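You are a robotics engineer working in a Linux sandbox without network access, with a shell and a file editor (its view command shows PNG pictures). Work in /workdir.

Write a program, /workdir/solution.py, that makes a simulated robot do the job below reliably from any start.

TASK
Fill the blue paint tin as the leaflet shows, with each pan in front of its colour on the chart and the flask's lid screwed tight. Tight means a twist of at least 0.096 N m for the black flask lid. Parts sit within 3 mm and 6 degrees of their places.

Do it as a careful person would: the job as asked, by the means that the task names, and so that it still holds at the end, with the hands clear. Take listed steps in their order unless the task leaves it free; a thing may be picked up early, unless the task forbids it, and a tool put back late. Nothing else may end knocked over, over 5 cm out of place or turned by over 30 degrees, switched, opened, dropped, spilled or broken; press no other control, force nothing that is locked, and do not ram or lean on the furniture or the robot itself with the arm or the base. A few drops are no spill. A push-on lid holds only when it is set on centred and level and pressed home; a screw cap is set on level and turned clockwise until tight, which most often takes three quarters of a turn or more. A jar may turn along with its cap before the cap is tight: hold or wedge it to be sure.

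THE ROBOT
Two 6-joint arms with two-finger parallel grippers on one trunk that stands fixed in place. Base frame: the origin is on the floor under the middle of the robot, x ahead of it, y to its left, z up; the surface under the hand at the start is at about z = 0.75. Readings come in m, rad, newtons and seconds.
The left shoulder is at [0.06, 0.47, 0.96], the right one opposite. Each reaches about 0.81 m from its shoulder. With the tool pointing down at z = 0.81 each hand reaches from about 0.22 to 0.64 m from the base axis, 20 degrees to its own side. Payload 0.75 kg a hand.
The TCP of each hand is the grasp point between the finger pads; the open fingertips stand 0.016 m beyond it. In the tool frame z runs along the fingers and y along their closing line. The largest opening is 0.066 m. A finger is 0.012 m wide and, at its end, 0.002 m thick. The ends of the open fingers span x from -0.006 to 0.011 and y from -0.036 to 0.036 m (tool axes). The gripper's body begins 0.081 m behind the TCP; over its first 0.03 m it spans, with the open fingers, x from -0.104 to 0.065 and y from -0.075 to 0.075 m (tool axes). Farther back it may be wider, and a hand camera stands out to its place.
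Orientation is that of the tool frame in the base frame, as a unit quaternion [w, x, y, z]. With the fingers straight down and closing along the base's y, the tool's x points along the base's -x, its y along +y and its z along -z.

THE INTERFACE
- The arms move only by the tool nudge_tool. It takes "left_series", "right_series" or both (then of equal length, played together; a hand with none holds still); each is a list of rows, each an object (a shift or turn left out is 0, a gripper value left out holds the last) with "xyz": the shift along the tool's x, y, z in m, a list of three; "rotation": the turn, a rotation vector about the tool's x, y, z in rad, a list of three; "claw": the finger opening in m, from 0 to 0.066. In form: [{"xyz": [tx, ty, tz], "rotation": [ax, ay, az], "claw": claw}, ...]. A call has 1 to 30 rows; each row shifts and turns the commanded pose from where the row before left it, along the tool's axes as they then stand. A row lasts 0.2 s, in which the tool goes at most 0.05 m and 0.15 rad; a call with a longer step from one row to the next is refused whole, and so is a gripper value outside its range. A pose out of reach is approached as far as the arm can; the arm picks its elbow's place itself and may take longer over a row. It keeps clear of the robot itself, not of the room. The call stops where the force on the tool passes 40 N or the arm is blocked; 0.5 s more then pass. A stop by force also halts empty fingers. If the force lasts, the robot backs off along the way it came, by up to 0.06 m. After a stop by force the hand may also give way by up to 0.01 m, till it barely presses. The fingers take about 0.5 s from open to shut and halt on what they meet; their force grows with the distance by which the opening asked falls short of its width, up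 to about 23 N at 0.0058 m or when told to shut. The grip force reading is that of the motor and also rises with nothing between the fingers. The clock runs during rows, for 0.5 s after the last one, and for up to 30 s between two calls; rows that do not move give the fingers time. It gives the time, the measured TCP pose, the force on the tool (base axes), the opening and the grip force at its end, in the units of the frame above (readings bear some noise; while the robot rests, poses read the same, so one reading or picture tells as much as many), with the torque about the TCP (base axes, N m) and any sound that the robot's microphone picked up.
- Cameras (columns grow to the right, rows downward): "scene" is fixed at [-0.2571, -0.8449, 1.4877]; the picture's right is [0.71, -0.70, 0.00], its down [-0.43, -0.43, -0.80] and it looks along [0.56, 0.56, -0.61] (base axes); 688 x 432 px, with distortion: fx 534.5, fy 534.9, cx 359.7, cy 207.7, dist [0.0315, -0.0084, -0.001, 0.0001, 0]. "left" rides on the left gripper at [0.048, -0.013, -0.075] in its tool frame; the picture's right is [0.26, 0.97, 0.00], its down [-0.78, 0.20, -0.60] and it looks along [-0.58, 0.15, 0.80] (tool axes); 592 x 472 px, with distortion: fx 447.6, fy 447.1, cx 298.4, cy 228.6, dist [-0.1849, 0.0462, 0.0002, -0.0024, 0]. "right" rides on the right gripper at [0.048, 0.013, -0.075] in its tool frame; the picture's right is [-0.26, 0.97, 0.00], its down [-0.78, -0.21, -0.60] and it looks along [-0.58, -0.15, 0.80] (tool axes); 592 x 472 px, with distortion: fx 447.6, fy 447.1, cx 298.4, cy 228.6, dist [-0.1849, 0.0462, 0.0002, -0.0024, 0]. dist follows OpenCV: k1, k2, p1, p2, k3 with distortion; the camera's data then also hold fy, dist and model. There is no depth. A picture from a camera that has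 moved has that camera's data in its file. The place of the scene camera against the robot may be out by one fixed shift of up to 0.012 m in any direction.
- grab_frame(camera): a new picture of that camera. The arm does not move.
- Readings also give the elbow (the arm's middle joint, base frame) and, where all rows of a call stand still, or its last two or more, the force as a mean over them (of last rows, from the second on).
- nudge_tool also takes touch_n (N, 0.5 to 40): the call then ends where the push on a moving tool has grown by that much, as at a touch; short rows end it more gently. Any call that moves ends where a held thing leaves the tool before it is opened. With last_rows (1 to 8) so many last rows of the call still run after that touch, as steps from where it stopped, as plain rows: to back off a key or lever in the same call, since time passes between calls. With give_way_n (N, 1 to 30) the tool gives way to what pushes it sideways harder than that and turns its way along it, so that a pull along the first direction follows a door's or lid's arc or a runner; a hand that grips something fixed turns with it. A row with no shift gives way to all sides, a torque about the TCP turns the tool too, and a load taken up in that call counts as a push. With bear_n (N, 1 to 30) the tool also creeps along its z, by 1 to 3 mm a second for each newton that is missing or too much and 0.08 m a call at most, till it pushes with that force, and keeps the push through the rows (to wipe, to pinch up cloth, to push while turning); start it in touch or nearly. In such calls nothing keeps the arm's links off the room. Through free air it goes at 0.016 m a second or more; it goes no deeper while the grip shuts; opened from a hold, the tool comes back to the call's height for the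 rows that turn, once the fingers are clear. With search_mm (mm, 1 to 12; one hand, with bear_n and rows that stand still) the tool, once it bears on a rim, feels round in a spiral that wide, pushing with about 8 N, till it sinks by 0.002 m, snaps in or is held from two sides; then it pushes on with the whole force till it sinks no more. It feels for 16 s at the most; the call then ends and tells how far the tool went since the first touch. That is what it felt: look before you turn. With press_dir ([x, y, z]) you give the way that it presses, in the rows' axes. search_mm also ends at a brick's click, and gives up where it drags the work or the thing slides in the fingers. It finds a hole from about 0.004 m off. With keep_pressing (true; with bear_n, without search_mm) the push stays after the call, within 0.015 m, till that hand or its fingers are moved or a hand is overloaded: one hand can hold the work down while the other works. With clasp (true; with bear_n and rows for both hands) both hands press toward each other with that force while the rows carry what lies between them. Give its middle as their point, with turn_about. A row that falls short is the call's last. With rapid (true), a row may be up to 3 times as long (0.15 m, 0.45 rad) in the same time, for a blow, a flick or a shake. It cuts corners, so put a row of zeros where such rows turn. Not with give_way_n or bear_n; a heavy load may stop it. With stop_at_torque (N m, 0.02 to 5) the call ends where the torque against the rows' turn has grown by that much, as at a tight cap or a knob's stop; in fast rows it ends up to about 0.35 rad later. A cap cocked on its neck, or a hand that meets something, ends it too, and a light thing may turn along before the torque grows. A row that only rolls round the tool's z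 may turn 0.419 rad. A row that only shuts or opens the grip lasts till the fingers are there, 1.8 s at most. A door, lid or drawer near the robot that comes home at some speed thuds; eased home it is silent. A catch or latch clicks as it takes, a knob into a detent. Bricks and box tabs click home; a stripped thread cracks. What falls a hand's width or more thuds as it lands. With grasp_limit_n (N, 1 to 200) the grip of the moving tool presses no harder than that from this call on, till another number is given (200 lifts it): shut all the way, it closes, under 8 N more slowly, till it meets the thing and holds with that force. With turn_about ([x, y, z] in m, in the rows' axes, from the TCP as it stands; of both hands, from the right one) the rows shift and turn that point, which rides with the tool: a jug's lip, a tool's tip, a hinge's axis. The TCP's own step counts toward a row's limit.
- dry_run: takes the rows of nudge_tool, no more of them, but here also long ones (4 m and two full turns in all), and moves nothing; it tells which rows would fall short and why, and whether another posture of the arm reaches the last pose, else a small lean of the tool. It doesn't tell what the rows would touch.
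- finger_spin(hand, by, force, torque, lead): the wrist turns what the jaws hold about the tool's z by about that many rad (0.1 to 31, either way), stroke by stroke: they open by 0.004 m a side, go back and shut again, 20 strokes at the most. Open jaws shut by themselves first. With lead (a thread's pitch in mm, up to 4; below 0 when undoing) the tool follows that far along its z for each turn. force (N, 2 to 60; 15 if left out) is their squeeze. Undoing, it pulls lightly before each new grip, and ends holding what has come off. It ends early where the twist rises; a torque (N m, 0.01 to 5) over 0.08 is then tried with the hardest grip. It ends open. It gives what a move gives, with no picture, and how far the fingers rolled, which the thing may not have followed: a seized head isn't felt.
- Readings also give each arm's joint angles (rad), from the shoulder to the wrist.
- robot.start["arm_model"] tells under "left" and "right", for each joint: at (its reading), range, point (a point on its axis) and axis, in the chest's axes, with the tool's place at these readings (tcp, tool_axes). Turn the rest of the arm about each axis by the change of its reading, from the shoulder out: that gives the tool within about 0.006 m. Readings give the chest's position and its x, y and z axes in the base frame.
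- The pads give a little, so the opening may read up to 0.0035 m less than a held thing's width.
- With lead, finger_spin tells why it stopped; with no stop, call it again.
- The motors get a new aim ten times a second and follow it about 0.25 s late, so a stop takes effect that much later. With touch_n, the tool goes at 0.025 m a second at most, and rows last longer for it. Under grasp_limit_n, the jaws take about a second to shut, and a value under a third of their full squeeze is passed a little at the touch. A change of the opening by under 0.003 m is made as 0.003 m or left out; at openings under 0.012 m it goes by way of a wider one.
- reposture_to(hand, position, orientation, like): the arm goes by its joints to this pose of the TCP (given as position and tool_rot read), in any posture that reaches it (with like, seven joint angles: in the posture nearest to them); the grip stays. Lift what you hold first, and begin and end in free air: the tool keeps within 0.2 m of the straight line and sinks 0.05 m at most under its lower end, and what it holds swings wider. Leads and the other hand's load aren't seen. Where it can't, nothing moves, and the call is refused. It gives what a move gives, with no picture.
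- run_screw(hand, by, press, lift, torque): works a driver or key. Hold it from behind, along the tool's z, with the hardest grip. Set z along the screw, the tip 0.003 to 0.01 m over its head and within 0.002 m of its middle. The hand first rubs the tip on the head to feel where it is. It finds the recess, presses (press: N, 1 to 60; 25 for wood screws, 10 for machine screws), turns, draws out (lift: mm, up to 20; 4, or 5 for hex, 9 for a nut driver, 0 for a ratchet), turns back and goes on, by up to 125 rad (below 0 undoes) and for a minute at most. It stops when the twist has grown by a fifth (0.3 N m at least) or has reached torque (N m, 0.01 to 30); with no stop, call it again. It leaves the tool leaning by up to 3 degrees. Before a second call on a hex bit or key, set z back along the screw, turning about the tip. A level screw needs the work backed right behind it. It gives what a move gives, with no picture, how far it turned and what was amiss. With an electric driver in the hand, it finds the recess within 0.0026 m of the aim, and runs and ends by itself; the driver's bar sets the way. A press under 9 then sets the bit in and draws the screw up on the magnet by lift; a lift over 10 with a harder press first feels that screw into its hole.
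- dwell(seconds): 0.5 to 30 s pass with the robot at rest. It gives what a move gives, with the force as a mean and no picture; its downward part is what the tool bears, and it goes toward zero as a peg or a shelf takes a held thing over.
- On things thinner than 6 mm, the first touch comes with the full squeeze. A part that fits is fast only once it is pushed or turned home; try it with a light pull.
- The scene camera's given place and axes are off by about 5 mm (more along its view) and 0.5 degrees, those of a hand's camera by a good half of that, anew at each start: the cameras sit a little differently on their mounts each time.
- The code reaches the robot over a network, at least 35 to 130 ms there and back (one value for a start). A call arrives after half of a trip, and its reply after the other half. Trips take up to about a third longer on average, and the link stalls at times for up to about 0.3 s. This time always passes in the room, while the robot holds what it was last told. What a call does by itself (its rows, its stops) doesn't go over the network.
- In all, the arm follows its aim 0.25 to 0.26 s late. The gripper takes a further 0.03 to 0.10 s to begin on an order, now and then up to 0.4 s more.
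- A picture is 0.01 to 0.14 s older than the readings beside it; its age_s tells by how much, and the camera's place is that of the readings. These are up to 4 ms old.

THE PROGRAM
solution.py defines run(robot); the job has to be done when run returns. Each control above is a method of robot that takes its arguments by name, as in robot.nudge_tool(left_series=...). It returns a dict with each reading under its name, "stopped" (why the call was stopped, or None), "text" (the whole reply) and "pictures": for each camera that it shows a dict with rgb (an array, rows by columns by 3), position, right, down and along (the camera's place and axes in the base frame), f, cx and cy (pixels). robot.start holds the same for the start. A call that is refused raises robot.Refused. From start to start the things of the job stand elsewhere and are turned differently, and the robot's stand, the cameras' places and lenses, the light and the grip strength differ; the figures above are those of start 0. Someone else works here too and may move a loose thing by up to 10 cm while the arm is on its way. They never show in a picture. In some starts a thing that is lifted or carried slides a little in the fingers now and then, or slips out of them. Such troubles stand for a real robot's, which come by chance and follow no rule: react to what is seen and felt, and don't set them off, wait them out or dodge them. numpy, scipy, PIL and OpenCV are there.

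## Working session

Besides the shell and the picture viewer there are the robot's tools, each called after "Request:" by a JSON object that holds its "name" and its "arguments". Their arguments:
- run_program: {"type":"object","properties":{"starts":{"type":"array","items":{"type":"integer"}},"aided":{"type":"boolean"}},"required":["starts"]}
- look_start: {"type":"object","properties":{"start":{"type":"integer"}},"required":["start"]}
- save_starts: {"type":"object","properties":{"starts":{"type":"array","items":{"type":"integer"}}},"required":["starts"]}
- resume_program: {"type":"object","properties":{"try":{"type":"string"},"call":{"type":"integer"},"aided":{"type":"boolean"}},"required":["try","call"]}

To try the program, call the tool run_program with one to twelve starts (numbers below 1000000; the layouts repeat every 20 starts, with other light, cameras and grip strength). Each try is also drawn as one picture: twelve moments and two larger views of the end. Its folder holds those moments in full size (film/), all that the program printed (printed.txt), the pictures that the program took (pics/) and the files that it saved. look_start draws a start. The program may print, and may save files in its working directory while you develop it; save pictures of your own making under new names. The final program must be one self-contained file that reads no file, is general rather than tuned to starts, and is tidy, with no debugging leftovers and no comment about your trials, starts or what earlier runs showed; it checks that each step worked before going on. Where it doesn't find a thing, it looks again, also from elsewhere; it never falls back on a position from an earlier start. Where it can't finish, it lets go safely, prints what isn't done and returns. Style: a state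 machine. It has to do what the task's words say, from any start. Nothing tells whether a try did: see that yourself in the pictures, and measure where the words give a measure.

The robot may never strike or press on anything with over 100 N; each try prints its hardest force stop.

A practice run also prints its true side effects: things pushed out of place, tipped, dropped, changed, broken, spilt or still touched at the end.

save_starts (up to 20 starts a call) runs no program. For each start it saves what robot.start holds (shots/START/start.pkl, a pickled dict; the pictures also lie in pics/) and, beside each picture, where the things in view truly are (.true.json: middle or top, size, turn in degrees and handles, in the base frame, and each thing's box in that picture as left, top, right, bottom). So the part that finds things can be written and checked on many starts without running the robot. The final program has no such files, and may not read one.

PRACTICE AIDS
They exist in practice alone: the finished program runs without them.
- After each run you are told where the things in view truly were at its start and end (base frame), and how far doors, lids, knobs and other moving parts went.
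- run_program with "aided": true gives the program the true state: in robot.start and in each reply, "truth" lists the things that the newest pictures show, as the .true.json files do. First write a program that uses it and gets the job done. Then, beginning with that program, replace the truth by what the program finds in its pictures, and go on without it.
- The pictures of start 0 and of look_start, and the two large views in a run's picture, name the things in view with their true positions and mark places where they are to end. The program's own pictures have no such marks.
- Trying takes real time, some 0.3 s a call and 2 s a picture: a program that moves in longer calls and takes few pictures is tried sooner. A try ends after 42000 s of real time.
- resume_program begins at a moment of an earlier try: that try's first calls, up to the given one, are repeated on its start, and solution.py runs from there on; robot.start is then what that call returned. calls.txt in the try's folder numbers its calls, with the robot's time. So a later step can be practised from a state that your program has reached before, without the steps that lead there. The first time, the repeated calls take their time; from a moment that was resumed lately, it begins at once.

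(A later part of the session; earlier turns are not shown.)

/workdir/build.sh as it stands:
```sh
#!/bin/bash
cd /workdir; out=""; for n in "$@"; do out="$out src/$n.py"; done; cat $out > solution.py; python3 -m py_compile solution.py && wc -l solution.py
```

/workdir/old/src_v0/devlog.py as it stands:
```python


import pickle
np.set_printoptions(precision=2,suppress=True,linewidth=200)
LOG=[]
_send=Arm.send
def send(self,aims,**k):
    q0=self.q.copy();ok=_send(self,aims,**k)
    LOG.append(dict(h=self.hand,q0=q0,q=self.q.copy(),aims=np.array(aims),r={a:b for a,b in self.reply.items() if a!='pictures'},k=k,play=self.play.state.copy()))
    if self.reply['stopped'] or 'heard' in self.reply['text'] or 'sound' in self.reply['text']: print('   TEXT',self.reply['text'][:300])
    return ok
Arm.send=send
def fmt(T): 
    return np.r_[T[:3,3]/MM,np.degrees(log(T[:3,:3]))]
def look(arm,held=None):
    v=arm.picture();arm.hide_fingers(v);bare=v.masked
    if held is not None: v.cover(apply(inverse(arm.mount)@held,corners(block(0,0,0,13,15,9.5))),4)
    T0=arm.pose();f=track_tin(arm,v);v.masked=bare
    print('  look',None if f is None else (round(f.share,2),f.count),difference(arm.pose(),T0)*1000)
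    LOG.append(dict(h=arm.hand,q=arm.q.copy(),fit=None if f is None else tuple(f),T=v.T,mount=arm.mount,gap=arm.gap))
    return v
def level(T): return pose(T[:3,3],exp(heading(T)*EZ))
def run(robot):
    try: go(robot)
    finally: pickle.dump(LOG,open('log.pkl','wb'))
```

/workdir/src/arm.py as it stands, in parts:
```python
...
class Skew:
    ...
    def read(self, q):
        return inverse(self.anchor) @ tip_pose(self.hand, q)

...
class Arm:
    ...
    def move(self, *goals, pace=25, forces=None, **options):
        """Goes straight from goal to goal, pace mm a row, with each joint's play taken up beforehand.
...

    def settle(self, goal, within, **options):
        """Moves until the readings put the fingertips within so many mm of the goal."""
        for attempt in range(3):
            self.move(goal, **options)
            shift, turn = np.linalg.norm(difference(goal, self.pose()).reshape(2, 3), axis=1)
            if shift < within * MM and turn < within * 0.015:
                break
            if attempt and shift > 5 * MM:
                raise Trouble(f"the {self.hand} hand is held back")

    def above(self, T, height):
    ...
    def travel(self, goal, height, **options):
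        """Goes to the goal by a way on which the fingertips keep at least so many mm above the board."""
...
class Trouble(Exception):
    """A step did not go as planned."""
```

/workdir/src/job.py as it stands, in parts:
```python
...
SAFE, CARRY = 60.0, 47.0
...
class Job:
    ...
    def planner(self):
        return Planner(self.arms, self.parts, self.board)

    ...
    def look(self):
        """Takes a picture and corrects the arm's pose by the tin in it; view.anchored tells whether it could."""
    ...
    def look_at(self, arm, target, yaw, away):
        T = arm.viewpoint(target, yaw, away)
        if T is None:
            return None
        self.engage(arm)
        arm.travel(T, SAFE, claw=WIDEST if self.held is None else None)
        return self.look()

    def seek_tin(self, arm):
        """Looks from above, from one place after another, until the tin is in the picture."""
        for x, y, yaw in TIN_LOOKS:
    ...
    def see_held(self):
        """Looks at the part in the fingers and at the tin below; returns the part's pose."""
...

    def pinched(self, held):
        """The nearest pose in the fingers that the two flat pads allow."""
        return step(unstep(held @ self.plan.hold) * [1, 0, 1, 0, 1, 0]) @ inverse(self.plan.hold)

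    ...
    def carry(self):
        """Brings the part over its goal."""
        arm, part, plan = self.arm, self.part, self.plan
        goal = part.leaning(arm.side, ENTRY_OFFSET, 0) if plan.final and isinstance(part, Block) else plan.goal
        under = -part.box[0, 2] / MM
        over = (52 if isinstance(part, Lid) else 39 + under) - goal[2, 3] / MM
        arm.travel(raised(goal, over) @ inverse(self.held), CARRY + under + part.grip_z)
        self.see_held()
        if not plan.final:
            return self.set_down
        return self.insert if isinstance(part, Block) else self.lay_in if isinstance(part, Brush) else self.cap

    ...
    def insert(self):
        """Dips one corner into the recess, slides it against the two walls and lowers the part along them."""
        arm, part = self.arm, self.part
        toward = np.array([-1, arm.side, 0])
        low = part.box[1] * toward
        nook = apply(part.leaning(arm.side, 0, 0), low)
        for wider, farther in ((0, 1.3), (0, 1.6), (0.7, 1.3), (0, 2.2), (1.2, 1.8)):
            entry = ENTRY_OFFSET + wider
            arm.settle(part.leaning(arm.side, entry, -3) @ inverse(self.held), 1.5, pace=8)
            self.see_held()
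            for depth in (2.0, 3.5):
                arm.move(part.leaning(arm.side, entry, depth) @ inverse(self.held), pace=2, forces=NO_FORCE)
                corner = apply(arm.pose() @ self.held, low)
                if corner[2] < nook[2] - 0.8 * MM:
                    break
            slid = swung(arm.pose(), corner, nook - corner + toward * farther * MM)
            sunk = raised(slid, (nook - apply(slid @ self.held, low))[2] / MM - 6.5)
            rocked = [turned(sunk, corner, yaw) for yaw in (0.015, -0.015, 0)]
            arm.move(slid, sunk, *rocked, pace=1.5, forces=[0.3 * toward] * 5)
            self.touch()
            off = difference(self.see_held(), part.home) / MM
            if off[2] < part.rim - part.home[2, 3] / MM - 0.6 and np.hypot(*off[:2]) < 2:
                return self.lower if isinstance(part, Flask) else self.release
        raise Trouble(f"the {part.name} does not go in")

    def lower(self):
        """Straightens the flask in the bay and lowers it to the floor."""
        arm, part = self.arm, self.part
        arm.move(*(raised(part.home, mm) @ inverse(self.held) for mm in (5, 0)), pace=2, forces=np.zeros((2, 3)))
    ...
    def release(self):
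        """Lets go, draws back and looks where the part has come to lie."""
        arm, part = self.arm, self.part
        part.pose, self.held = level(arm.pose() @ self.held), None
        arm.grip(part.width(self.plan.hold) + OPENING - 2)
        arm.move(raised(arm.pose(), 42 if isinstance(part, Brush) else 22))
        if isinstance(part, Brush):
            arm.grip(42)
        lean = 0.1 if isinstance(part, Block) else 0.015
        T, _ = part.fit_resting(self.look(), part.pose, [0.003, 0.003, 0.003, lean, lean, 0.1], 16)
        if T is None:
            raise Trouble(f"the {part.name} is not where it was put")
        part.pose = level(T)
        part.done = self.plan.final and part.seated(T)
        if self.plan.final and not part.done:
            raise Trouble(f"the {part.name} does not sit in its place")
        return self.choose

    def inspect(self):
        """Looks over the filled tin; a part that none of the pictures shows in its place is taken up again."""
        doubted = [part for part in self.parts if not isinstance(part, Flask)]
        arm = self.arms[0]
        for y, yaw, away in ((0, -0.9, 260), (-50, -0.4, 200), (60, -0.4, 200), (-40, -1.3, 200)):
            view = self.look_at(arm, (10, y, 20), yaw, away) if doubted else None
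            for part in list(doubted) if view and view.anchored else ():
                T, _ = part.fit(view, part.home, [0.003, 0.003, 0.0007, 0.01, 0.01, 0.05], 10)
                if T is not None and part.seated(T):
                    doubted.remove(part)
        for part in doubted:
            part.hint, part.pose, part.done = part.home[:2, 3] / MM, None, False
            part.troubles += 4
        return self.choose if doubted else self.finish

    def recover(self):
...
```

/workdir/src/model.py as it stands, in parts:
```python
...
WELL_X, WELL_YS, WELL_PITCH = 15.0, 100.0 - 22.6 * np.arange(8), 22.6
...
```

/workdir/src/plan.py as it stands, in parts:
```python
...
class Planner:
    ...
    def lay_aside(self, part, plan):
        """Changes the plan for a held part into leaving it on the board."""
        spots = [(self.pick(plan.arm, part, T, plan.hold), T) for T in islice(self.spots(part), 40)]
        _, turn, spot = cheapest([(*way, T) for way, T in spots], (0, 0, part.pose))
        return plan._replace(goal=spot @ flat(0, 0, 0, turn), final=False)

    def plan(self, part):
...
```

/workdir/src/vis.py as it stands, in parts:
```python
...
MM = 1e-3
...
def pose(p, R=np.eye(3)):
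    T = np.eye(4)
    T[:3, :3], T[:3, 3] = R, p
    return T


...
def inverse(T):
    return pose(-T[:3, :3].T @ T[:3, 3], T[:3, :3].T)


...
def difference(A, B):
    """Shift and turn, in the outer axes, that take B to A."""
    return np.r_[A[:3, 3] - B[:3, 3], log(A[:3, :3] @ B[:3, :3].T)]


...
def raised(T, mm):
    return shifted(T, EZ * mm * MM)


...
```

```bash
cd /workdir && cat src/model.py src/find.py
```

```text
# Shapes, in mm. The tin's axes: x toward its open lid, the origin on the board under its middle

HUES = {"yellow": (38, 60), "orange": (12, 36), "red": (-16, 9), "purple": (258, 305),
        "blue": (214, 245), "teal": (165, 196), "green": (80, 135), "brown": (8, 36)}
WELL_X, WELL_YS, WELL_PITCH = 15.0, 100.0 - 22.6 * np.arange(8), 22.6
WELL_TOP, WELL_FLOOR = 21.5, 17.0
BAY_Y, BAY_TOP, BAY_FLOOR = -92.8, 16.5, 4.5
CLIP_X, CLIP_YS, CLIP_TOP, CLIP_SEAT = -25.0, (-15.1, 74.8), 25.4, 20.0
CHART_X, CHART_Z, RIM_TOP = 104.0, 4.8, 24.55
TIN_BOX = block(CHART_X / 2, 0, 0, RIM_TOP, CHART_X / 2 + 51, 117)
BOARD_BOX = block(53, 0, -6, 0, 113, 310)


def tin_edges():
    rows = [frame(WELL_X, WELL_YS.mean(), WELL_TOP, 18.25, 91.85, 1, LIGHT, spacing=4),
            frame(0, BAY_Y, BAY_TOP, 18.35, 18.35, -1, LIGHT, spacing=3),
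            frame(0, BAY_Y, BAY_TOP, 21.2, 21.2, 1, LIGHT, spacing=3),
            frame(0, 0, RIM_TOP, 49.0, 115.0, 1, WARM, spacing=5, trim=8),
            frame(CHART_X, 0, RIM_TOP, 49.0, 115.0, 1, WARM, spacing=5, trim=8)]
    for y in WELL_YS:
        rows.append(frame(WELL_X, y, WELL_TOP, 15.4, 9.9, -1, LIGHT, spacing=3.5, trim=1.5))
        for s in (-1, 1):
            rows.append(edge((CHART_X - 10, y + s * 8.75, CHART_Z), (CHART_X + 10, y + s * 8.75, CHART_Z),
                             -s * EY, CHROMA, spacing=3))
            rows.append(edge((CHART_X + s * 16.6, y - 1.8, CHART_Z), (CHART_X + s * 16.6, y + 1.8, CHART_Z),
                             -s * EX, CHROMA))
    for y in CLIP_YS:
        rows += [frame(CLIP_X + s * 6.7, y, CLIP_TOP, 1.5, 3.75, 1, LIGHT, spacing=1.8) for s in (-1, 1)]
    return np.vstack(rows)


def tin_blocks():
    blocks = [block(WELL_X, WELL_YS.mean(), 0, WELL_TOP - 0.1, 18.2, 91.8)]
    for s in (-1, 1):
        for x in (0, CHART_X):
            blocks += [block(x + s * 50, 0, 0, RIM_TOP - 0.1, 0.9, 115), block(x, s * 116, 0, RIM_TOP - 0.1, 49, 0.9)]
        blocks += [block(s * 19.8, BAY_Y, 0, BAY_TOP - 0.1, 1.3, 21.1),
                   block(0, BAY_Y + s * 19.8, 0, BAY_TOP - 0.1, 21.1, 1.3)]
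        blocks += [block(CLIP_X + s * 6.7, y, 0, CLIP_TOP - 0.1, 1.4, 3.7) for y in CLIP_YS]
    return blocks


TIN_EDGES, TIN_BLOCKS = tin_edges(), tin_blocks()


def tin_model(eye):
    return TIN_EDGES[~hidden(TIN_EDGES[:, :3], eye, TIN_BLOCKS)]


def finger_edges(gap):
    """The outline of both fingertips, in the axes of the point between them."""
    rows = []
    for s in (-1, 1):
        front, rear = np.array([4.97, s * (gap / 2 - 0.13), 0]), np.array([-4.97, s * (gap / 2 - 0.13), 0])
        outer = front + s * 1.62 * EY
        rows += [edge(outer, outer + 23 * np.array([0.207, s * 0.415, -1]), EX + s * EY, LIGHT, spacing=1.6, trim=2),
                 edge(front, rear, -s * EY, LIGHT, spacing=1.1),
                 edge(rear, rear + 28 * np.array([-0.337, s * 0.088, -1]), -s * EY, LIGHT, spacing=2, trim=2)]
    return np.vstack(rows)


def finger_points(gap, side, backs):
    return np.array([(x, side * (gap / 2 + y), -back) for back in backs
                     for x in (5 + 0.21 * back, 0, -5 - 0.34 * back) for y in (0.07 * back, 1.7 + 0.43 * back)]) * MM


def finger_hulls(gap):
    hulls = []
    for s in (-1, 1):
        base = [(x, s * (gap / 2 + y), z) for x, z in ((-20, -75), (15, -54), (22, -60), (23, -66)) for y in (6, 60)]
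        hulls += [finger_points(gap, s, (0, 72)), np.array(base) * MM]
    return hulls


TILTS = np.radians([0, 5, 10, 15, 20, 25])
HAND_POINTS = np.vstack([corners(block(-23.5, 0, -126, -96, 84.5, 75)), corners(block(0, 0, -240, -126, 40, 40))])


class Part:
    """A loose part of the job: its shape, how it is recognised, where it lies and where it belongs.

    share is how much of its outline has to match where it is expected, sure how much where it is sought.
    slides holds the spread of its shift and turn in the fingers: as gripped, and after it has slid.
    """

    slides = ((0.001, 0.008), (0.004, 0.15))

    def __init__(self, name, home):
        self.name, self.home = name, home
        self.pose, self.hint, self.done = None, None, False
        self.troubles, self.failed = 0, []

    def hull(self):
        return corners(self.box)

    def hold(self, yaw, tilt):
        """The fingertips' pose on the part."""
        return pose(EZ * (self.grip_z + 3 * np.sin(tilt)) * MM, facing(yaw, tilt))

    def holds(self, side, final):
        """The ways for this side's hand to hold it, each with its cost; more are allowed short of its home."""
        yaws, tilts = ((-side, side), TILTS) if final else ((-side, 0), np.r_[TILTS, -TILTS[2:4]])
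        return [((tilt / 0.2) ** 2 + 5 * (yaw == side), self.hold(yaw * np.pi / 2, tilt))
                for yaw in yaws for tilt in tilts]

    def width(self, hold):
        return np.abs(hold[:3, 1]) @ (self.box[1] - self.box[0]) / MM

    def confirmed(self, view, T):
        return True

    def fit(self, view, T, spread, search):
        """The pose near T at which the part's outline lies on the picture's edges, and the share matched."""
        def unhidden(eye):
            edges = self.edges(eye)
            return edges[~hidden(apply(T, edges[:, :3]), view.T[:3, 3], TIN_BLOCKS)]

        best = (None, 0.0)
        for rank in range(3):
            if best[1] < 0.9:
                fit = align(view, inverse(view.T) @ T, unhidden, spread, (8, 5, 3, 2, 2), search, rank)
                if fit.share > max(self.share, best[1]) and fit.count >= 25:
                    best = (view.T @ fit.C, fit.share)
        return best

    def fit_either(self, view, T, *ways):
        """The fit under the first spread and search, unless the second, looser ones match clearly better."""
        close, loose = (self.fit(view, T, *way) for way in ways)
        return loose if loose[1] > close[1] + 0.08 else close

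    def fit_resting(self, view, T, spread, search):
        return self.fit(view, T, spread, search)

    def seated(self, T):
        off = difference(T, self.home)
        return np.abs(off[:3]).max() < 2.2 * MM and np.linalg.norm(off[3:]) < 0.07

    def nearest_turn(self, T, to):
        return min((T @ flat(0, 0, 0, turn) for turn in self.turns), key=lambda U: abs(wrap(heading(U) - heading(to))))


class Block(Part):
    """A part with square sides that goes into a close-fitting recess, one corner first."""

    def leaning(self, side, offset, depth):
        """Its pose with the low corner so many mm inside the recess's corner and below its rim."""
        corner = self.box[1] * [-1, side, 0]
        about_y, about_x = 2.3 * MM / (2 * self.box[1, :2] - 2 * MM)
        place = corner + np.array([offset, -side * offset, self.rim - depth]) * MM - EZ * self.home[2, 3]
        return self.home @ pose(place, exp(-about_y * EY) @ exp(-side * about_x * EX)) @ pose(-corner)


class Pan(Block):
    box = block(0, 0, 0, 13, 15, 9.5)
    turns, grip_z, rest_z, rim = (0, np.pi), 7.0, 0.0, WELL_TOP
    share, sure = 0.75, 0.9
    PAINT = frame(0, 0, 12.3, 13.8, 8.3, 1, VIVID, spacing=1.2)
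    BORDER = frame(0, 0, 12.1, 14.0, 8.5, -1, PALE, spacing=1.2)

    def __init__(self, colour, y):
        super().__init__(colour + " pan", flat(WELL_X, y, WELL_FLOOR))
        self.colour = colour

    def edges(self, eye):
        return self.PAINT

    def fit(self, view, T, spread, search):
        """The paint is told by its colour; from close by the white border gives a truer outline."""
        T, share = super().fit(view, T, spread, search)
        if T is not None and np.linalg.norm(T[:3, 3] - view.T[:3, 3]) < 0.19:
            T = view.T @ align(view, inverse(view.T) @ T, lambda eye: self.BORDER, spread, (3, 2)).C
        return T, share

    def fit_resting(self, view, T, spread, search):
        """One that has fallen may lie askew."""
        return self.fit_either(view, T, (spread, search), (np.r_[spread[:2], 0.006, 0.3, 0.3, spread[5]], search))

    def guesses(self, view, z):
        return [flat(*middle, z, yaw + turn)
                for middle, yaw, length, width, _ in view.patches(view.tinted(HUES[self.colour]), (z + 12.4) * MM)
                if 15 < length < 34 and 9 < width < 21 for turn in (0, np.pi / 2)[:1 + (length < 21)]]

    def shade(self, view, T):
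        """The paint's brightness against that of the pan's white rim."""
        inward = self.PAINT[:, None, 6:9] * MM
        rim = view.project(apply(T, self.PAINT[:, None, :3] - inward * np.array([0.3, 0.7, 1.1])[:, None]))
        paint = view.project(apply(T, self.PAINT[:, None, :3] + inward * 2.5))
        seen = view.clear(rim).all(1) & view.clear(paint).all(1)
        value = view.hsv[..., 2]
        return np.median(sample(value, paint)[seen, 0] / sample(value, rim)[seen].max(1)) if seen.any() else 0.8

    def confirmed(self, view, T):
        uv = view.project(apply(T, self.PAINT[:, :3] + self.PAINT[:, 6:9] * 3 * MM))
        behind = view.on_plane(uv, CHART_Z * MM).mean(0) / MM
        if np.hypot(behind[0] - CHART_X, behind[1] - self.home[1, 3] / MM) < 9:
            return False
        uv = uv[view.clear(uv)]
        if not len(uv) or sample(view.tinted(HUES[self.colour], 0.15).astype(np.float32), uv).mean() < 0.6:
            return False
        return self.colour not in ("orange", "brown") or (self.shade(view, T) > 0.88) == (self.colour == "orange")


class Brush(Part):
    box = block(0, 0, -4.5, 4.5, 4.5, 75)
    turns, grip_z, rest_z = (0,), -4.5, 14.6
    share, sure = 0.7, 0.75
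    slides = ((0.0003, 0.008), (0.0005, 0.15))
    FERRULE = -48.6

    def holds(self, side, final):
        """The camera has to face the ferrule. The handle is round, so the hand may lean to either side."""
        return [((tilt / 0.2) ** 2 + (roll / 0.15) ** 2, pose(0 * EZ, exp(roll * EY)) @ self.hold(-np.pi / 2, tilt))
                for roll in (0, 0.15, 0.3, -0.25) for tilt in TILTS]

    def width(self, hold):
        return 2 * self.box[1, 0] / MM

    def fit_resting(self, view, T, spread, search):
        """Its width gives its height only roughly: it lies on the board, on its rests or in the clips."""
        T, _ = self.fit(view, T, np.r_[spread[:2], 0.006, spread[3:]], search)
        if T is None:
            return None, 0.0
        z = min((self.box[1, 2], self.rest_z * MM, self.home[2, 3]), key=lambda z: abs(z - T[2, 3]))
        T = raised(level(T), (z - T[2, 3]) / MM)
        return self.fit(view, T, [0.004, 0.004, 0.0002, 0.004, 0.004, 0.05], search)

    def seated(self, T):
        off = difference(T, self.home)
        return np.abs(off[:3]).max() < 1.8 * MM and abs(off[5]) < 0.025

    def edges(self, eye):
        side = np.cross(EY, eye) / np.linalg.norm(np.cross(EY, eye))
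        rows = [edge(s * 4.2 * side - 40 * EY, s * 4.2 * side + 40 * EY, -s * side, WARM, 2) for s in (-1, 1)]
        for angle in np.linspace(-0.8, 0.8, 12):
            out = np.cross(side, EY) * np.cos(angle) + side * np.sin(angle)
            rows.append([np.r_[(out * 3.9 + self.FERRULE * EY) * MM, np.cross(EY, out), EY, WARM]])
        return np.vstack(rows)

    def guesses(self, view, z):
        patches = view.patches(view.tinted(HUES["red"], 0.4), (z + self.rest_z) * MM)
        return [flat(*middle, z + self.rest_z, yaw + turn) @ flat(0, -length / 2 - self.FERRULE - 2, 0)
                for middle, yaw, length, width, _ in patches
                if 35 < length < 150 and 5 < width < 14 for turn in (-np.pi / 2, np.pi / 2)]

    def confirmed(self, view, T):
        """The handle has to end in the grey ferrule, and that in the bristles."""
        uv = view.project(apply(T, np.outer([-42, -55.5, -66], EY * MM)))
        handle, ferrule, bristles = sample(view.channels[VIVID], uv)
        return view.clear(uv).all() and min(handle, bristles) > max(ferrule + 0.08, 0.25)


class Flask(Block):
    box = block(0, 0, 0, 24.5, 18, 18)
    turns, grip_z, rest_z, rim = np.arange(4) * np.pi / 2, 15.5, 0.0, BAY_TOP
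    share, sure = 0.6, 0.7
    MOUTH = ring(7.48, 36, -1, LIGHT)

    def hull(self):
        return np.vstack([corners(self.box), ring(10, 36, 1, LIGHT, 8)[:, :3]])

    def edges(self, eye):
        return np.vstack([box_outline(eye, 18, 24.3, 1.2, COOL), self.MOUTH])

    def guesses(self, view, z):
        spots = view.spots(view.channels[COOL], np.arange(0.06, 0.46, 0.04), (z + 16) * MM, (30, 75), (22, 55))
        return [flat(*middle, z, yaw + turn) for middle, yaw in spots for turn in (0, -0.5, 0.5)]

    def confirmed(self, view, T):
        """Its mouth has to be in the picture, on a pale top."""
        uv = view.project(apply(T, ring(14, 24, 1, LIGHT)[:, :3]))
        return matched(view, T, self.MOUTH) > 0.6 and np.median(sample(view.hsv[..., 1], uv[view.clear(uv)])) < 0.27


class Lid(Part):
    box = block(0, 0, 0, 14, 14, 14)
    turns, grip_z, rest_z = np.arange(24) * np.pi / 12, 5.0, 0.0
    share, sure = 0.7, 0.75

    def __init__(self):
        super().__init__("flask lid", flat(0, BAY_Y, BAY_FLOOR + 26.5))
        self.twists, self.tight = [], False

    def on_neck(self, T):
        off = difference(T, self.home) / MM
        return np.hypot(*off[:2]) < 4 and -5 < off[2] < 7.5

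    def on_thread(self, T):
        off = difference(T, self.home) / MM
        return np.hypot(*off[:2]) < 2 and off[2] < 6 and T[2, 2] > np.cos(0.06)

    def seated(self, T):
        return self.tight and super().seated(T @ flat(0, 0, 0, -heading(T)))

    def rises(self, count):
        """By how much the last readings of the twist exceed that of the freely running thread."""
        return np.array(self.twists[-count:]) - np.median(self.twists[:24]) if len(self.twists) > count else np.zeros(1)

    def edges(self, eye):
        top, foot = ring(13.75, 13.6, -1, LIGHT, 56), ring(13.5, 0, -1, LIGHT, 56)
        near = np.sum((eye - top[:, :3]) * top[:, 6:9], 1) > 0
        return np.vstack([top[~near], foot[near]])

    def guesses(self, view, z):
        spots = view.spots(-view.hsv[..., 2], -np.arange(0.16, 0.7, 0.05), (z + 8) * MM, (22, 50), (18, 40))
        return [flat(*middle, z) for middle, _ in spots]

    def confirmed(self, view, T):
        uv = view.project(apply(T, ring(9, 14.1, 1, LIGHT, 12)[:, :3]))
        _, saturation, value = np.median(sample(view.hsv, uv), 0)
        eye = apply(inverse(T), view.T[:3, 3])
        return value < 0.65 and saturation * value < 0.1 and matched(view, T, self.edges(eye)) > 0.5


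# Finding the tin, its chart and the loose parts

def chart_guesses(view):
    """Poses of the tin that put its chart on a row of evenly spaced colour patches, the likeliest first."""
    spots = [(middle, k) for k, colour in enumerate(HUES) if colour != "brown"
             for middle, _, length, width, _ in view.patches(view.tinted(HUES[colour]), CHART_Z * MM)
             if 20 < length < 50 and 11 < width < 30]
    if len(spots) < 3:
        return []
    middles, kinds = np.array([s[0] for s in spots]), np.array([s[1] for s in spots])
    eye, guesses = view.T[:3, 3] / MM, []
    for i, j in zip(*np.nonzero(abs(np.linalg.norm(middles[:, None] - middles, axis=2) - WELL_PITCH - 1) < 7)):
        pitch = middles[j] - middles[i]
        for _ in range(2):
            place = np.round((middles - middles[i]) @ pitch / (pitch @ pitch))
            row = (np.linalg.norm(middles - middles[i] - np.outer(place, pitch), axis=1) < 5) & (abs(place) < 8)
            pitch = np.polyfit(place[row], middles[row], 1)[0] if row.sum() > 2 else pitch
        for first in range(int(-place[row].min()), int(8 - place[row].max()) if row.sum() > 2 else 0):
            k = (first + place[row]).astype(int)
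            yaw = np.arctan2(pitch[0], -pitch[1])
            middle = eye + (np.r_[middles[row].mean(0), CHART_Z] - eye) * WELL_PITCH / np.linalg.norm(pitch)
            T = flat(*middle, yaw) @ flat(-CHART_X, -WELL_YS[k].mean(), -CHART_Z)
            if all(np.linalg.norm(unstep(inverse(T) @ other)) > 0.012 for _, other in guesses):
                guesses.append((row.sum() + np.sum(kinds[row] == k) + np.cos(yaw), T))
    return [T for _, T in sorted(guesses, key=lambda g: -g[0])]


def find_tin(view):
    """The tin's fit in the picture, with no earlier knowledge of its place.

    Nearly all of the outline has to match, since much of it also does when it is shifted by one well.
    """
    for T in chart_guesses(view)[:6]:
        C = inverse(view.T) @ T
        for _ in range(3):
            fit = align(view, C, tin_model, [0.02] * 3 + [0.07] * 3, (16, 12, 8, 6, 4, 3, 2))
            C = fit.C
            if fit.share > 0.9 and fit.count > 150:
                return fit
            if fit.share < 0.3:
                break
    return None


def follow_tin(arm, view):
    """The tin's fit near where the arm expects it."""
    B = lever(-arm.pose()[:3, 3])
    doubt = arm.skew.covariance(arm.q) * 4 + np.diag([0.7 * MM] * 3 + [0.004] * 3) ** 2
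    blur = 450 * np.sqrt(np.trace(doubt[:3, :3]) / 0.15 ** 2 + np.trace(doubt[3:, 3:])) / 2
    fit = align(view, inverse(view.T), tin_model, B @ doubt @ B.T, search=int(min(blur + 8, 50)) * (blur > 7))
    return fit if fit.share > 0.55 and fit.count >= 30 else None


def read_chart(view):
    """The colours of the chart, in the order of the wells; None unless each is seen just once."""
    uv = view.project(np.array([[(CHART_X + dx, y, CHART_Z) for dx in range(-8, 9, 2)] for y in WELL_YS]) * MM)
    if view.clear(uv).sum(1).min() < 3:
        return None
    rgb = np.array([[np.median(sample(view.rgb, row[view.clear(row)]), 0) for row in uv]], np.float32)
    hue, _, value = cv2.cvtColor(rgb, cv2.COLOR_RGB2HSV)[0].T
    miss = np.abs(wrap(hue[:, None] - [np.mean(hues) for hues in HUES.values()], 360))
    too_light = np.outer(value / value.max(), [40 * (colour == "brown") for colour in HUES])
    wells, colours = linear_sum_assignment(miss + too_light)
    return [list(HUES)[k] for k in colours] if miss[wells, colours].max() < 16 else None


def find_part(view, part, heights):
    """The part's pose, if the picture shows it clearly, near by and at about one of these heights (mm)."""
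    found = [part.fit_resting(view, T, [0.006, 0.006, 0.004, 0.02, 0.02, 0.25], 10) for z in heights
             for T in part.guesses(view, z) if np.linalg.norm(T[:3, 3] - view.T[:3, 3]) < 0.36]
    found = [(share, T) for T, share in found if share > part.sure and part.confirmed(view, T)]
    return max(found, key=lambda f: f[0])[1] if found else None
```

```bash
cd /workdir && cat src/kin.py src/devlog.py src/resume.py; ls runs | tail -40
```

```text
"""Fills the paint tin: eight pans in the order of the chart, the brush, the flask, and its lid screwed tight.

The hand cameras see the tin, the fingertips and the held part together, so all moves are made in the tin's axes
and every picture corrects the arm's readings. Job, at the end of the file, is the state machine.
"""
from collections import namedtuple
from itertools import islice

import numpy as np
import cv2
from scipy.linalg import block_diag
from scipy.optimize import linear_sum_assignment
from scipy.spatial.transform import Rotation

# Kinematics of the arms, as their readings give them

HANDS = ("left", "right")
SIGN = {"left": -1.0, "right": 1.0}
SHOULDER = {"left": np.array([0.06, 0.47, 0.96]), "right": np.array([0.06, -0.47, 0.96])}
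UPPER = np.array([0.05955, 0.0, 0.3])
FOREARM, HAND = 0.3, 0.1997
Q_LOW = np.array([-3.05, -1.81, 0.035, -3.05, -1.83, -3.05])
Q_HIGH = np.array([3.05, 1.22, 3.10, 3.05, 2.19, 3.05])
EX, EY, EZ = np.eye(3)
DOWN = np.diag([-1.0, 1.0, -1.0])


def exp(v):
    return cv2.Rodrigues(np.asarray(v, float).reshape(3, 1))[0]


def log(R):
    return Rotation.from_matrix(R).as_rotvec()


def wrap(a, period=2 * np.pi):
    return (a + period / 2) % period - period / 2


def chain(hand, q):
    """TCP position, tool axes, and each joint's point and axis."""
    s = SIGN[hand]
    R, p = np.eye(3), SHOULDER[hand]
    points, axes = [], []
    links = (0 * EZ, UPPER, 0 * EZ, FOREARM * EZ, 0 * EZ, HAND * EZ)
    for angle, axis, link in zip(q, (s * EZ, EY, EY, s * EZ, EY, s * EZ), links):
        points.append(p)
        axes.append(R @ axis)
        R = R @ exp(axis * angle)
        p = p + R @ link
    return p, R, np.array(points), np.array(axes)


def fk(hand, q):
    return chain(hand, q)[:2]


def jacobian(hand, q):
    p, _, points, axes = chain(hand, q)
    return np.vstack([np.cross(axes, p - points).T, axes.T])


def gravity(hand, q):
    """Roughly the torque, in N m, that the arm's weight puts on each joint."""
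    _, R, points, axes = chain(hand, q)
    masses = ((0.7, points[1:3].mean(0), 2), (0.6, points[2:5:2].mean(0), 3), (0.9, points[4] + 0.09 * R[:, 2], 6))
    return sum(-9.81 * kg * np.cross(axes, at - points)[:, 2] * (np.arange(6) < joints) for kg, at, joints in masses)


def ik(hand, p, R):
    """Elbow-up joint angles for a TCP pose, or None if it is out of reach."""
    s = SIGN[hand]
    w = p - HAND * R[:, 2] - SHOULDER[hand]
    upper, bend = np.hypot(UPPER[0], UPPER[2]), np.arctan2(UPPER[0], UPPER[2])
    c = (w @ w - upper ** 2 - FOREARM ** 2) / (2 * upper * FOREARM)
    if abs(c) > 1:
        return None
    elbow = np.arccos(c)
    q1 = s * np.arctan2(w[1], w[0])
    lean = np.arctan2(np.hypot(w[0], w[1]), w[2])
    q2 = lean - np.arctan2(FOREARM * np.sin(elbow), upper + FOREARM * c) - bend
    q3 = elbow + bend
    M = (exp(s * q1 * EZ) @ exp((q2 + q3) * EY)).T @ R
    q5 = np.arccos(np.clip(M[2, 2], -1, 1))
    return np.array([q1, q2, q3, s * np.arctan2(M[1, 2], M[0, 2]), q5, s * np.arctan2(M[2, 1], -M[2, 0])])


def read_joints(hand, reply):
    """Joint angles, sharpened by the finer readings of the TCP and the elbow."""
    q = np.delete(np.array(reply[hand + "_joint angles"], float), 2)
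    p, R, points, axes = chain(hand, q)
    J = jacobian(hand, q)
    Je = np.cross(axes, points[2] - points).T * [1, 1, 0, 0, 0, 0]
    w, x, y, z = reply[hand + "_tool_rot"]
    turn = log(Rotation.from_quat([x, y, z, w]).as_matrix() @ R.T)
    A = np.vstack([np.eye(6) / 6e-4, J[:3] / 1e-4, J[3:] / 7e-4, Je / 1e-4])
    b = np.r_[np.zeros(6), (reply[hand + "_position"] - p) / 1e-4, turn / 7e-4,
              (reply[hand + "_elbow"] - points[2]) / 1e-4]
    return q + np.linalg.lstsq(A, b, rcond=None)[0]


def facing(yaw=0.0, tilt=0.0):
    """Tool axes pointing down, turned by yaw, the fingers leaning away from the camera by tilt."""
    return exp(yaw * EZ) @ exp(-tilt * EY) @ DOWN


import pickle, time, builtins, traceback
TRACE=open('trace.txt','w')
def print(*a):
    builtins.print(*a,file=TRACE,flush=True)
    if isinstance(a[0],str) and a[0].startswith(('Trouble','Not done','The ','   TEXT')): builtins.print(*a)
np.set_printoptions(precision=1,suppress=True,linewidth=200)
LOG=[];NCALL=[0]
def fmt(T): return None if T is None else np.r_[T[:3,3]/MM,np.degrees(log(T[:3,:3]))]
_take=Arm.take
_send=Arm.send
def send(self,aims,**k):
    q0=self.q.copy()
    try: _send(self,aims,**k)
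    finally:
        LOG.append(dict(h=self.hand,q0=q0,q=self.q.copy(),aims=np.array(aims),r={a:b for a,b in self.reply.items() if a!='pictures'},k=k,play=self.play.state.copy(),pose=self.pose()))
        t=self.reply['text']
        if self.reply['stopped'] or 'hear' in t or 'sound' in t or 'thud' in t or 'click' in t or 'crack' in t: print('   TEXT',[l for l in t.split('\n') if not l.startswith(('left_','right_','chest'))])
Arm.send=send
_learn=Play.learn
def learn(self,aim,q,way):
    LOG[-1]['learn']=(q-aim,way,0,tip_jacobian(self.hand,q));E=_learn(self,aim,q,way);LOG[-1]['E']=E;return E
Play.learn=learn
_move=Arm.move
def move(self,*goals,**k):
    _move(self,*goals,**k);LOG[-1]['goal']=goals[-1];LOG[-1]['forces']=k.get('forces')
    if k.get('pace',25)<=10: print('     move',k.get('pace'),difference(self.pose(),goals[-1])*1000,'q3 %.2f'%self.q[2])
Arm.move=move
_look=Job.look
def look(self):
    T0=self.arm.pose();v=_look(self);NCALL[0]+=1
    print('   look',NCALL[0],self.arm.hand,v.anchored,difference(self.arm.pose(),T0)*1000,'t',self.arm.reply['t'])
    LOG.append(dict(h=self.arm.hand,q=self.arm.q.copy(),T=v.T,mount=self.arm.mount,gap=self.arm.gap,held=self.held,part=self.part and self.part.name,anchor=self.arm.skew.anchor,anchored=v.anchored))
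    return v
Job.look=look
_fit=Part.fit
def fit(self,view,T,spread,search):
    r=_fit(self,view,T,spread,search)
    if search!=10 or spread[2] is not None and np.ndim(spread)==1 and spread[2]==0.0007: print('     fit',self.name,round(r[1],2),fmt(r[0]))
    return r
Part.fit=fit
_note=Job.note_parts
def note(self,view,heights=(0,)):
    s=_note(self,view,heights);print('     seen',[(p.name,(p.pose[:3,3]/MM).round().astype(int).tolist()) for p in s]);return s
Job.note_parts=note
def traced(name):
    f=getattr(Job,name)
    def g(self):
        if name not in('choose',): print(name.upper(),self.part and self.part.name)
        r=f(self)
        if name=='choose' and r==self.pick:
            p=self.plan;print('PLAN',self.part.name,p.arm.hand,'cost %.1f'%p.cost,'tilt %.0f'%np.degrees(np.arccos(-p.hold[2,2])),'final' if p.final else fmt(p.goal))
        if name=='pick' and self.held is not None: print('     gap',self.arm.gap,'held',fmt(self.plan.hold@self.held))
        if name=='turn': print('     twists',np.round(np.array(self.part.twists[-14:])*100),len(self.part.twists),fmt(self.arm.pose()@self.held))
        if name=='locate_tin': print('     anchor',fmt(self.arms[0].skew.anchor))
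        return r
    setattr(Job,name,g)
for n in 'prepare locate_tin survey choose search pick carry set_down insert lower lay_in cap release recover finish turn regrip inspect'.split():
    if hasattr(Job,n): traced(n)
def run(robot):
    job=Job(robot)
    try: job.run()
    finally:
        pickle.dump(LOG,open('log.pkl','wb'))
        state=dict(parts=[(type(p).__name__,{**p.__dict__,'failed':[]}) for p in job.parts],arms=[dict(skew=a.skew.__dict__,play=a.play.__dict__,command=a.command,mount=a.mount,parked=a.parked) for a in job.arms],held=job.held,plan=job.plan and job.plan._replace(arm=job.plan.arm.hand)._asdict())
        pickle.dump(state,open('state.pkl','wb'))

def restore(robot,run):
    s=pickle.load(open('/workdir/runs/'+run+'/state.pkl','rb'))
    job=Job.__new__(Job);job.robot=robot;job.arms=[];job.board=np.eye(4)
    for h,d in zip(HANDS,s['arms']):
        a=Arm.__new__(Arm);a.robot,a.hand,a.side=robot,h,-SIGN[h];a.skew=Skew(h);a.play=Play(h)
        a.skew.__dict__.update(d['skew']);a.play.__dict__.update(d['play']);a.command,a.mount,a.parked=d['command'],d['mount'],d['parked']
        a.take(robot.start);job.arms.append(a)
    job.parts=[]
    for n,d in s['parts']:
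        p=globals()[n].__new__(globals()[n]);p.__dict__.update(d);job.parts.append(p)
    job.held=s['held'];job.plan=None;job.arm=job.arms[0]
    if s['plan']:
        job.plan=Plan(**s['plan']);job.arm=job.arms[HANDS.index(job.plan.arm)];job.plan=job.plan._replace(arm=job.arm)
    job.part=next((p for p in job.parts if not p.done),None)
    return job
def truth(robot,hand):
    r=robot.grab_frame(camera=hand)
    for t in r.get('truth',[]):
        if 'flask' in t['name'] or t['name']=='blue paint tin': print('      TRUE',{k:v for k,v in t.items() if k not in('box','size')})
def catch_up(job,run):
    for e in pickle.load(open('/workdir/runs/'+run+'/log.pkl','rb')):
        if 'aims' in e:
            a=job.arms[HANDS.index(e['h'])];a.command=pose(*fk(a.hand,e['aims'][-1]));a.play.state=e['play']
            if 'E' in e: a.command=e['E']@a.command
026_start7
026_start9
027_start36
027_start37
027_start38
027_start39
027_start40
027_start41
027_start42
027_start43
027_start44
027_start45
027_start46
027_start47
028_start41
028_start47
029_start41
030_start41
031_start16
032_start28
033_start48
033_start49
033_start50
033_start51
033_start52
033_start53
033_start54
033_start55
033_start56
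033_start57
033_start58
033_start59
034_start55
034_start57
035_start55
036_start57
037_start57
038_start57
039_start57
040_start57
```

```bash
cd /workdir && cat src/exp13.py; sed -n 60,95p runs/033_start57/calls.txt | cut -c1-260; cat runs/033_start57/printed.txt; for r in 036 037 038 039 040; do echo == $r; cat runs/${r}_start57/printed.txt | cut -c1-250; head -3 runs/${r}_start57/calls.txt | cut -c1-200; wc -l runs/${r}_start57/calls.txt; done
```

```text
def run(robot):
    for hand in HANDS[:1]:
        r = robot.grab_frame(camera=hand)
        print(hand, robot.start[hand + "_finger_gap"], robot.start[hand + "_joint angles"], robot.start[hand + "_position"])
        for t in r.get("truth", []):
            if t["name"] in ("purple paint pan", "red paint pan", "orange paint pan"):
                print("  ", {k: v for k, v in t.items() if k not in ("box", "size")})
60 124.1 s nudge_tool
61 124.2 s grab_frame
62 125.8 s nudge_tool
63 127.0 s nudge_tool
64 128.3 s nudge_tool
65 128.4 s grab_frame
66 130.6 s nudge_tool
67 134.2 s nudge_tool
68 134.4 s grab_frame
69 135.9 s nudge_tool
70 137.2 s nudge_tool
71 137.3 s grab_frame
72 143.3 s nudge_tool
73 145.8 s nudge_tool
74 149.9 s nudge_tool
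75 150.0 s grab_frame
76 152.7 s nudge_tool
77 152.8 s grab_frame
78 154.4 s nudge_tool
79 155.6 s nudge_tool
80 157.1 s nudge_tool
81 160.7 s nudge_tool
82 160.8 s grab_frame
83 162.4 s nudge_tool
84 163.7 s nudge_tool
85 164.9 s nudge_tool
86 165.0 s grab_frame
87 166.8 s nudge_tool
88 170.6 s nudge_tool
89 170.7 s grab_frame
90 172.3 s nudge_tool
91 173.6 s nudge_tool
92 173.7 s grab_frame
93 179.9 s nudge_tool
94 182.2 s nudge_tool
95 186.1 s nudge_tool
Trouble: the red pan is not where it was
Trouble: the red pan does not go in
Trouble: the red pan does not go in
== 036
left 0.0659 [1.016, 0.518, 0.0, 1.253, 0.03, 1.428, 0.185] [0.3095, 0.0564, 0.9319]
   {'name': 'yellow paint pan', 'centre': [0.366, 0.1, 0.779], 'yaw': 90.0, 'tilt': 0, 'foot_top_z': [0.773, 0.786]}
   {'name': 'red paint pan', 'centre': [0.366, 0.056, 0.782], 'yaw': -90.0, 'tilt': 20, 'foot_top_z': [0.773, 0.791]}
   {'name': 'blue paint tin', 'centre': [0.351, -0.001, 0.769], 'yaw': -90.0, 'tilt': 0, 'foot_top_z': [0.756, 0.782]}
right 0.0378 [0.447, -0.499, 0.0, 1.936, 0.016, 1.679, 0.44] [0.2495, -0.3759, 1.0927]
   {'name': 'yellow paint pan', 'centre': [0.366, 0.1, 0.779], 'yaw': 90.0, 'tilt': 0, 'foot_top_z': [0.773, 0.786]}
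   {'name': 'red paint pan', 'centre': [0.366, 0.056, 0.782], 'yaw': -90.0, 'tilt': 20, 'foot_top_z': [0.773, 0.791]}
   {'name': 'blue paint tin', 'centre': [0.351, -0.001, 0.769], 'yaw': -90.0, 'tilt': 0, 'foot_top_z': [0.756, 0.782]}
1 3.3 s nudge_tool
2 8.0 s nudge_tool
3 10.4 s nudge_tool
320 runs/036_start57/calls.txt
== 037
left 0.0398 [0.23, -0.428, 0.0, 1.871, 0.026, 1.749, 0.278] [0.2704, 0.415, 1.0967]
   {'name': 'yellow paint pan', 'centre': [0.366, 0.099, 0.779], 'yaw': 90.0, 'tilt': 0, 'foot_top_z': [0.773, 0.786]}
   {'name': 'red paint pan', 'centre': [0.366, 0.053, 0.779], 'yaw': -90.0, 'tilt': 0, 'foot_top_z': [0.773, 0.786]}
   {'name': 'blue paint tin', 'centre': [0.351, -0.001, 0.769], 'yaw': -90.0, 'tilt': 0, 'foot_top_z': [0.756, 0.782]}
right 0.0398 [1.028, 0.888, 0.0, 0.974, 0.07, 1.026, -0.569] [0.3642, 0.0559, 0.823]
   {'name': 'yellow paint pan', 'centre': [0.366, 0.099, 0.779], 'yaw': 90.0, 'tilt': 0, 'foot_top_z': [0.773, 0.786]}
   {'name': 'red paint pan', 'centre': [0.366, 0.053, 0.779], 'yaw': -90.0, 'tilt': 0, 'foot_top_z': [0.773, 0.786]}
   {'name': 'blue paint tin', 'centre': [0.351, -0.001, 0.769], 'yaw': -90.0, 'tilt': 0, 'foot_top_z': [0.756, 0.782]}
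1 3.3 s nudge_tool
2 8.0 s nudge_tool
3 10.4 s nudge_tool
72 runs/037_start57/calls.txt
== 038
left 0.0289 [0.932, 0.735, 0.0, 1.325, 0.049, 0.984, -0.586] [0.3697, 0.0401, 0.8032]
   {'name': 'orange paint pan', 'centre': [0.366, 0.077, 0.779], 'yaw': -90.0, 'tilt': 0, 'foot_top_z': [0.773, 0.786]}
   {'name': 'red paint pan', 'centre': [0.366, 0.056, 0.782], 'yaw': -89.0, 'tilt': 21, 'foot_top_z': [0.773, 0.792]}
   {'name': 'purple paint pan', 'centre': [0.367, 0.031, 0.788], 'yaw': -90.0, 'tilt': 9, 'foot_top_z': [0.78, 0.797]}
1 3.3 s nudge_tool
2 8.0 s nudge_tool
3 10.4 s nudge_tool
86 runs/038_start57/calls.txt
== 039
left 0.0398 [0.93, 0.716, 0.0, 1.302, 0.051, 1.04, -0.592] [0.3689, 0.0402, 0.8187]
   {'name': 'orange paint pan', 'centre': [0.366, 0.077, 0.779], 'yaw': -90.0, 'tilt': 0, 'foot_top_z': [0.773, 0.786]}
   {'name': 'red paint pan', 'centre': [0.365, 0.057, 0.782], 'yaw': -90.0, 'tilt': 21, 'foot_top_z': [0.773, 0.792]}
   {'name': 'purple paint pan', 'centre': [0.366, 0.031, 0.779], 'yaw': -90.0, 'tilt': 0, 'foot_top_z': [0.773, 0.786]}
1 3.3 s nudge_tool
2 8.0 s nudge_tool
3 10.4 s nudge_tool
92 runs/039_start57/calls.txt
== 040
left 0.0289 [0.929, 0.737, 0.0, 1.321, 0.051, 0.988, -0.583] [0.371, 0.0405, 0.803]
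   {'name': 'orange paint pan', 'centre': [0.366, 0.077, 0.779], 'yaw': -90.0, 'tilt': 0, 'foot_top_z': [0.773, 0.786]}
   {'name': 'red paint pan', 'centre': [0.366, 0.056, 0.782], 'yaw': -89.0, 'tilt': 21, 'foot_top_z': [0.773, 0.792]}
   {'name': 'purple paint pan', 'centre': [0.368, 0.032, 0.788], 'yaw': -90.0, 'tilt': 9, 'foot_top_z': [0.779, 0.797]}
1 3.3 s nudge_tool
2 8.0 s nudge_tool
3 10.4 s nudge_tool
84 runs/040_start57/calls.txt
```

```bash
cd /workdir && ./build.sh kin exp13
```

```text
113 solution.py
```

Request:
{"name": "resume_program", "arguments": {"try": "033_start57", "call": 81, "aided": true}}

```text
start 57: the program ran to its end; ended at 161 s after 1 calls; force stops 0; side effects: pan purple is still touched; picture: runs/041_start57/film.png
truly, at the start (base frame, m): yellow paint pan middle [0.333, -0.225, 0.762], turned -85.0 degrees; orange paint pan middle [0.393, 0.165, 0.762], turned -97.0 degrees; red paint pan middle [0.378, -0.181, 0.762], turned -31.0 degrees; purple paint pan middle [0.333, 0.225, 0.762], turned -90.0 degrees; blue paint pan middle [0.333, -0.165, 0.762], turned -94.0 degrees; teal paint pan middle [0.393, 0.225, 0.762], turned -82.0 degrees; green paint pan middle [0.317, 0.164, 0.762], turned -161.0 degrees; brown paint pan middle [0.393, -0.225, 0.762], turned -84.0 degrees; red travel brush middle [0.467, 0.208, 0.77], turned -32.0 degrees; square water flask middle [0.467, -0.175, 0.774], turned -90.0 degrees; black flask lid middle [0.467, -0.245, 0.763], turned -90.0 degrees; blue paint tin middle [0.352, 0.0, 0.769], turned -90.0 degrees; paint parts board middle [0.405, 0.0, 0.761], turned -90.0 degrees; paint tin lid middle [0.456, 0.0, 0.762], turned to 180.0 degrees (shut 0.0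, open 180.0); eraser middle [0.6, -0.275, 0.756], turned -65.0 degrees; paint rag middle [0.633, 0.072, 0.759], its own corners [[0.712, 0.128, 0.754], [0.726, 0.044, 0.753], [0.574, -0.023, 0.753], [0.549, 0.141, 0.754]], 80% lying open
truly, at the end (base frame, m): yellow paint pan middle [0.366, 0.099, 0.779], turned 90.0 degrees; orange paint pan middle [0.366, 0.076, 0.779], turned -90.0 degrees; red paint pan middle [0.366, 0.053, 0.779], turned -90.0 degrees; purple paint pan middle [0.365, 0.039, 0.796], turned -90.0 degrees; blue paint pan middle [0.333, -0.165, 0.762], turned -94.0 degrees; green paint pan middle [0.317, 0.164, 0.762], turned -161.0 degrees; brown paint pan middle [0.393, -0.225, 0.762], turned -84.0 degrees; square water flask middle [0.467, -0.175, 0.774], turned -90.0 degrees; black flask lid middle [0.467, -0.245, 0.763], turned -90.0 degrees; blue paint tin middle [0.351, -0.001, 0.769], turned -90.0 degrees; paint parts board middle [0.405, 0.0, 0.761], turned -90.0 degrees; paint tin lid middle [0.455, -0.001, 0.762], turned to 180.0 degrees (shut 0.0, open 180.0); paint rag middle [0.633, 0.072, 0.759], its own corners [[0.712, 0.128, 0.754], [0.726, 0.044, 0.753], [0.574, -0.023, 0.753], [0.549, 0.141, 0.754]], 80% lying open; watercolour block middle [0.64, -0.115, 0.754], turned -90.0 degrees; paint tin leaflet middle [0.464, -0.561, 0.883], turned -92.0 degrees; eraser middle [0.6, -0.275, 0.756], turned -65.0 degrees
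truly, parts that move: paint tin lid turns from 0 (shut) to 180 (open) degrees: 180 at the start, 180 to 180 on the way, 180 at the end
left 0.0289 [0.925, 0.712, 0.0, 1.337, 0.047, 1.016, -0.593] [0.3685, 0.0471, 0.8114]
   {'name': 'orange paint pan', 'centre': [0.366, 0.076, 0.779], 'yaw': -90.0, 'tilt': 0, 'foot_top_z': [0.773, 0.786]}
   {'name': 'red paint pan', 'centre': [0.366, 0.053, 0.779], 'yaw': -90.0, 'tilt': 0, 'foot_top_z': [0.773, 0.786]}
   {'name': 'purple paint pan', 'centre': [0.365, 0.039, 0.796], 'yaw': -90.0, 'tilt': 8, 'foot_top_z': [0.788, 0.805]}
```

```bash
cd /workdir && cp -r src src_bak33 && python3 - <<'E'
import re
def sub(f,a,b):
    s=open(f).read(); assert s.count(a)==1,(f,a,s.count(a)); open(f,'w').write(s.replace(a,b))
sub('src/arm.py','''    def settle(self, goal, within, **options):
        """Moves until the readings put the fingertips within so many mm of the goal."""
        for attempt in range(3):
            self.move(goal, **options)
            shift, turn = np.linalg.norm(difference(goal, self.pose()).reshape(2, 3), axis=1)
            if shift < within * MM and turn < within * 0.015:
                break
            if attempt and shift > 5 * MM:
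                raise Trouble(f"the {self.hand} hand is held back")
''','''    def settle(self, goal, within, **options):
        """Moves until the readings put the fingertips within so many mm of the goal, after three moves twice that."""
        for moves, mm in enumerate([within] * 3 + [2 * within] * 2):
            shift, turn = np.linalg.norm(difference(goal, self.pose()).reshape(2, 3), axis=1)
            if shift < mm * MM and turn < mm * 0.015:
                break
            if moves > 1 and shift > 5 * MM:
                raise Trouble(f"the {self.hand} hand is held back")
            self.move(goal, **options)
''')
sub('src/job.py','''        self.look()
        if np.linalg.norm(difference(T @ hold, arm.pose())[:3]) > 1.5 * MM:
            arm.settle(T @ hold, 1.5, pace=10)
''','''        self.look()
        arm.settle(T @ hold, 1.5, pace=10)
''')
sub('src/job.py','''        """Brings the part over its goal."""''','''        """Brings the part right over its goal, so that it comes down clear of its neighbours."""''')
sub('src/job.py','''        over = (52 if isinstance(part, Lid) else 39 + under) - goal[2, 3] / MM
        arm.travel(raised(goal, over) @ inverse(self.held), CARRY + under + part.grip_z)
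        self.see_held()
''','''        over = raised(goal, (54 if isinstance(part, Lid) else 44 + under) - goal[2, 3] / MM)
        arm.travel(over @ inverse(self.held), CARRY + under + part.grip_z)
        self.see_held()
        arm.settle(over @ inverse(self.held), 3.5, pace=10)
''')
sub('src/job.py','''                return self.lower if isinstance(part, Flask) else self.release
        raise Trouble(f"the {part.name} does not go in")
''','''                return self.lower if isinstance(part, Flask) else self.release
            if self.misheld():
                break
        self.plan = self.planner().lay_aside(part, self.plan)
        raise Trouble(f"the {part.name} does not go in")
''')
sub('src/job.py','''    def pinched(self, held):''','''    def misheld(self):
        """Whether the part sits so deep or so askew in the fingers that their tips may meet the tin first."""
        off = difference(inverse(self.held), self.plan.hold)
        return off[2] < -2.3 * MM or np.linalg.norm(off[3:]) > 0.2

    def pinched(self, held):''')
sub('src/job.py','''            raise Trouble(f"the {part.name} does not sit in its place")
        return self.choose
''','''            raise Trouble(f"the {part.name} does not sit in its place")
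        pans = self.parts[:len(WELL_YS)]
        return self.inspect if part in pans and all(pan.done for pan in pans) else self.choose
''')
sub('src/job.py','''        """Looks over the filled tin; a part that none of the pictures shows in its place is taken up again."""
        doubted = [part for part in self.parts if not isinstance(part, Flask)]
''','''        """Looks over the tin; a part that none of the pictures shows in its place any more is taken up again."""
        doubted = [part for part in self.parts if part.done and not isinstance(part, Flask)]
''')
sub('src/job.py','''        return self.choose if doubted else self.finish
''','''        return self.finish if all(part.done for part in self.parts) else self.choose
''')
E
grep -n "def difference" -A8 src/vis.py; ./build.sh kin vis model arm find plan job devlog
```

```text
36:def difference(A, B):
37-    """Shift and turn, in the outer axes, that take B to A."""
38-    return np.r_[A[:3, 3] - B[:3, 3], log(A[:3, :3] @ B[:3, :3].T)]
39-
40-
41-def shifted(T, d):
42-    return pose(T[:3, 3] + d[:3], exp(d[3:]) @ T[:3, :3] if len(d) > 3 else T[:3, :3])
43-
44-
1778 solution.py
```

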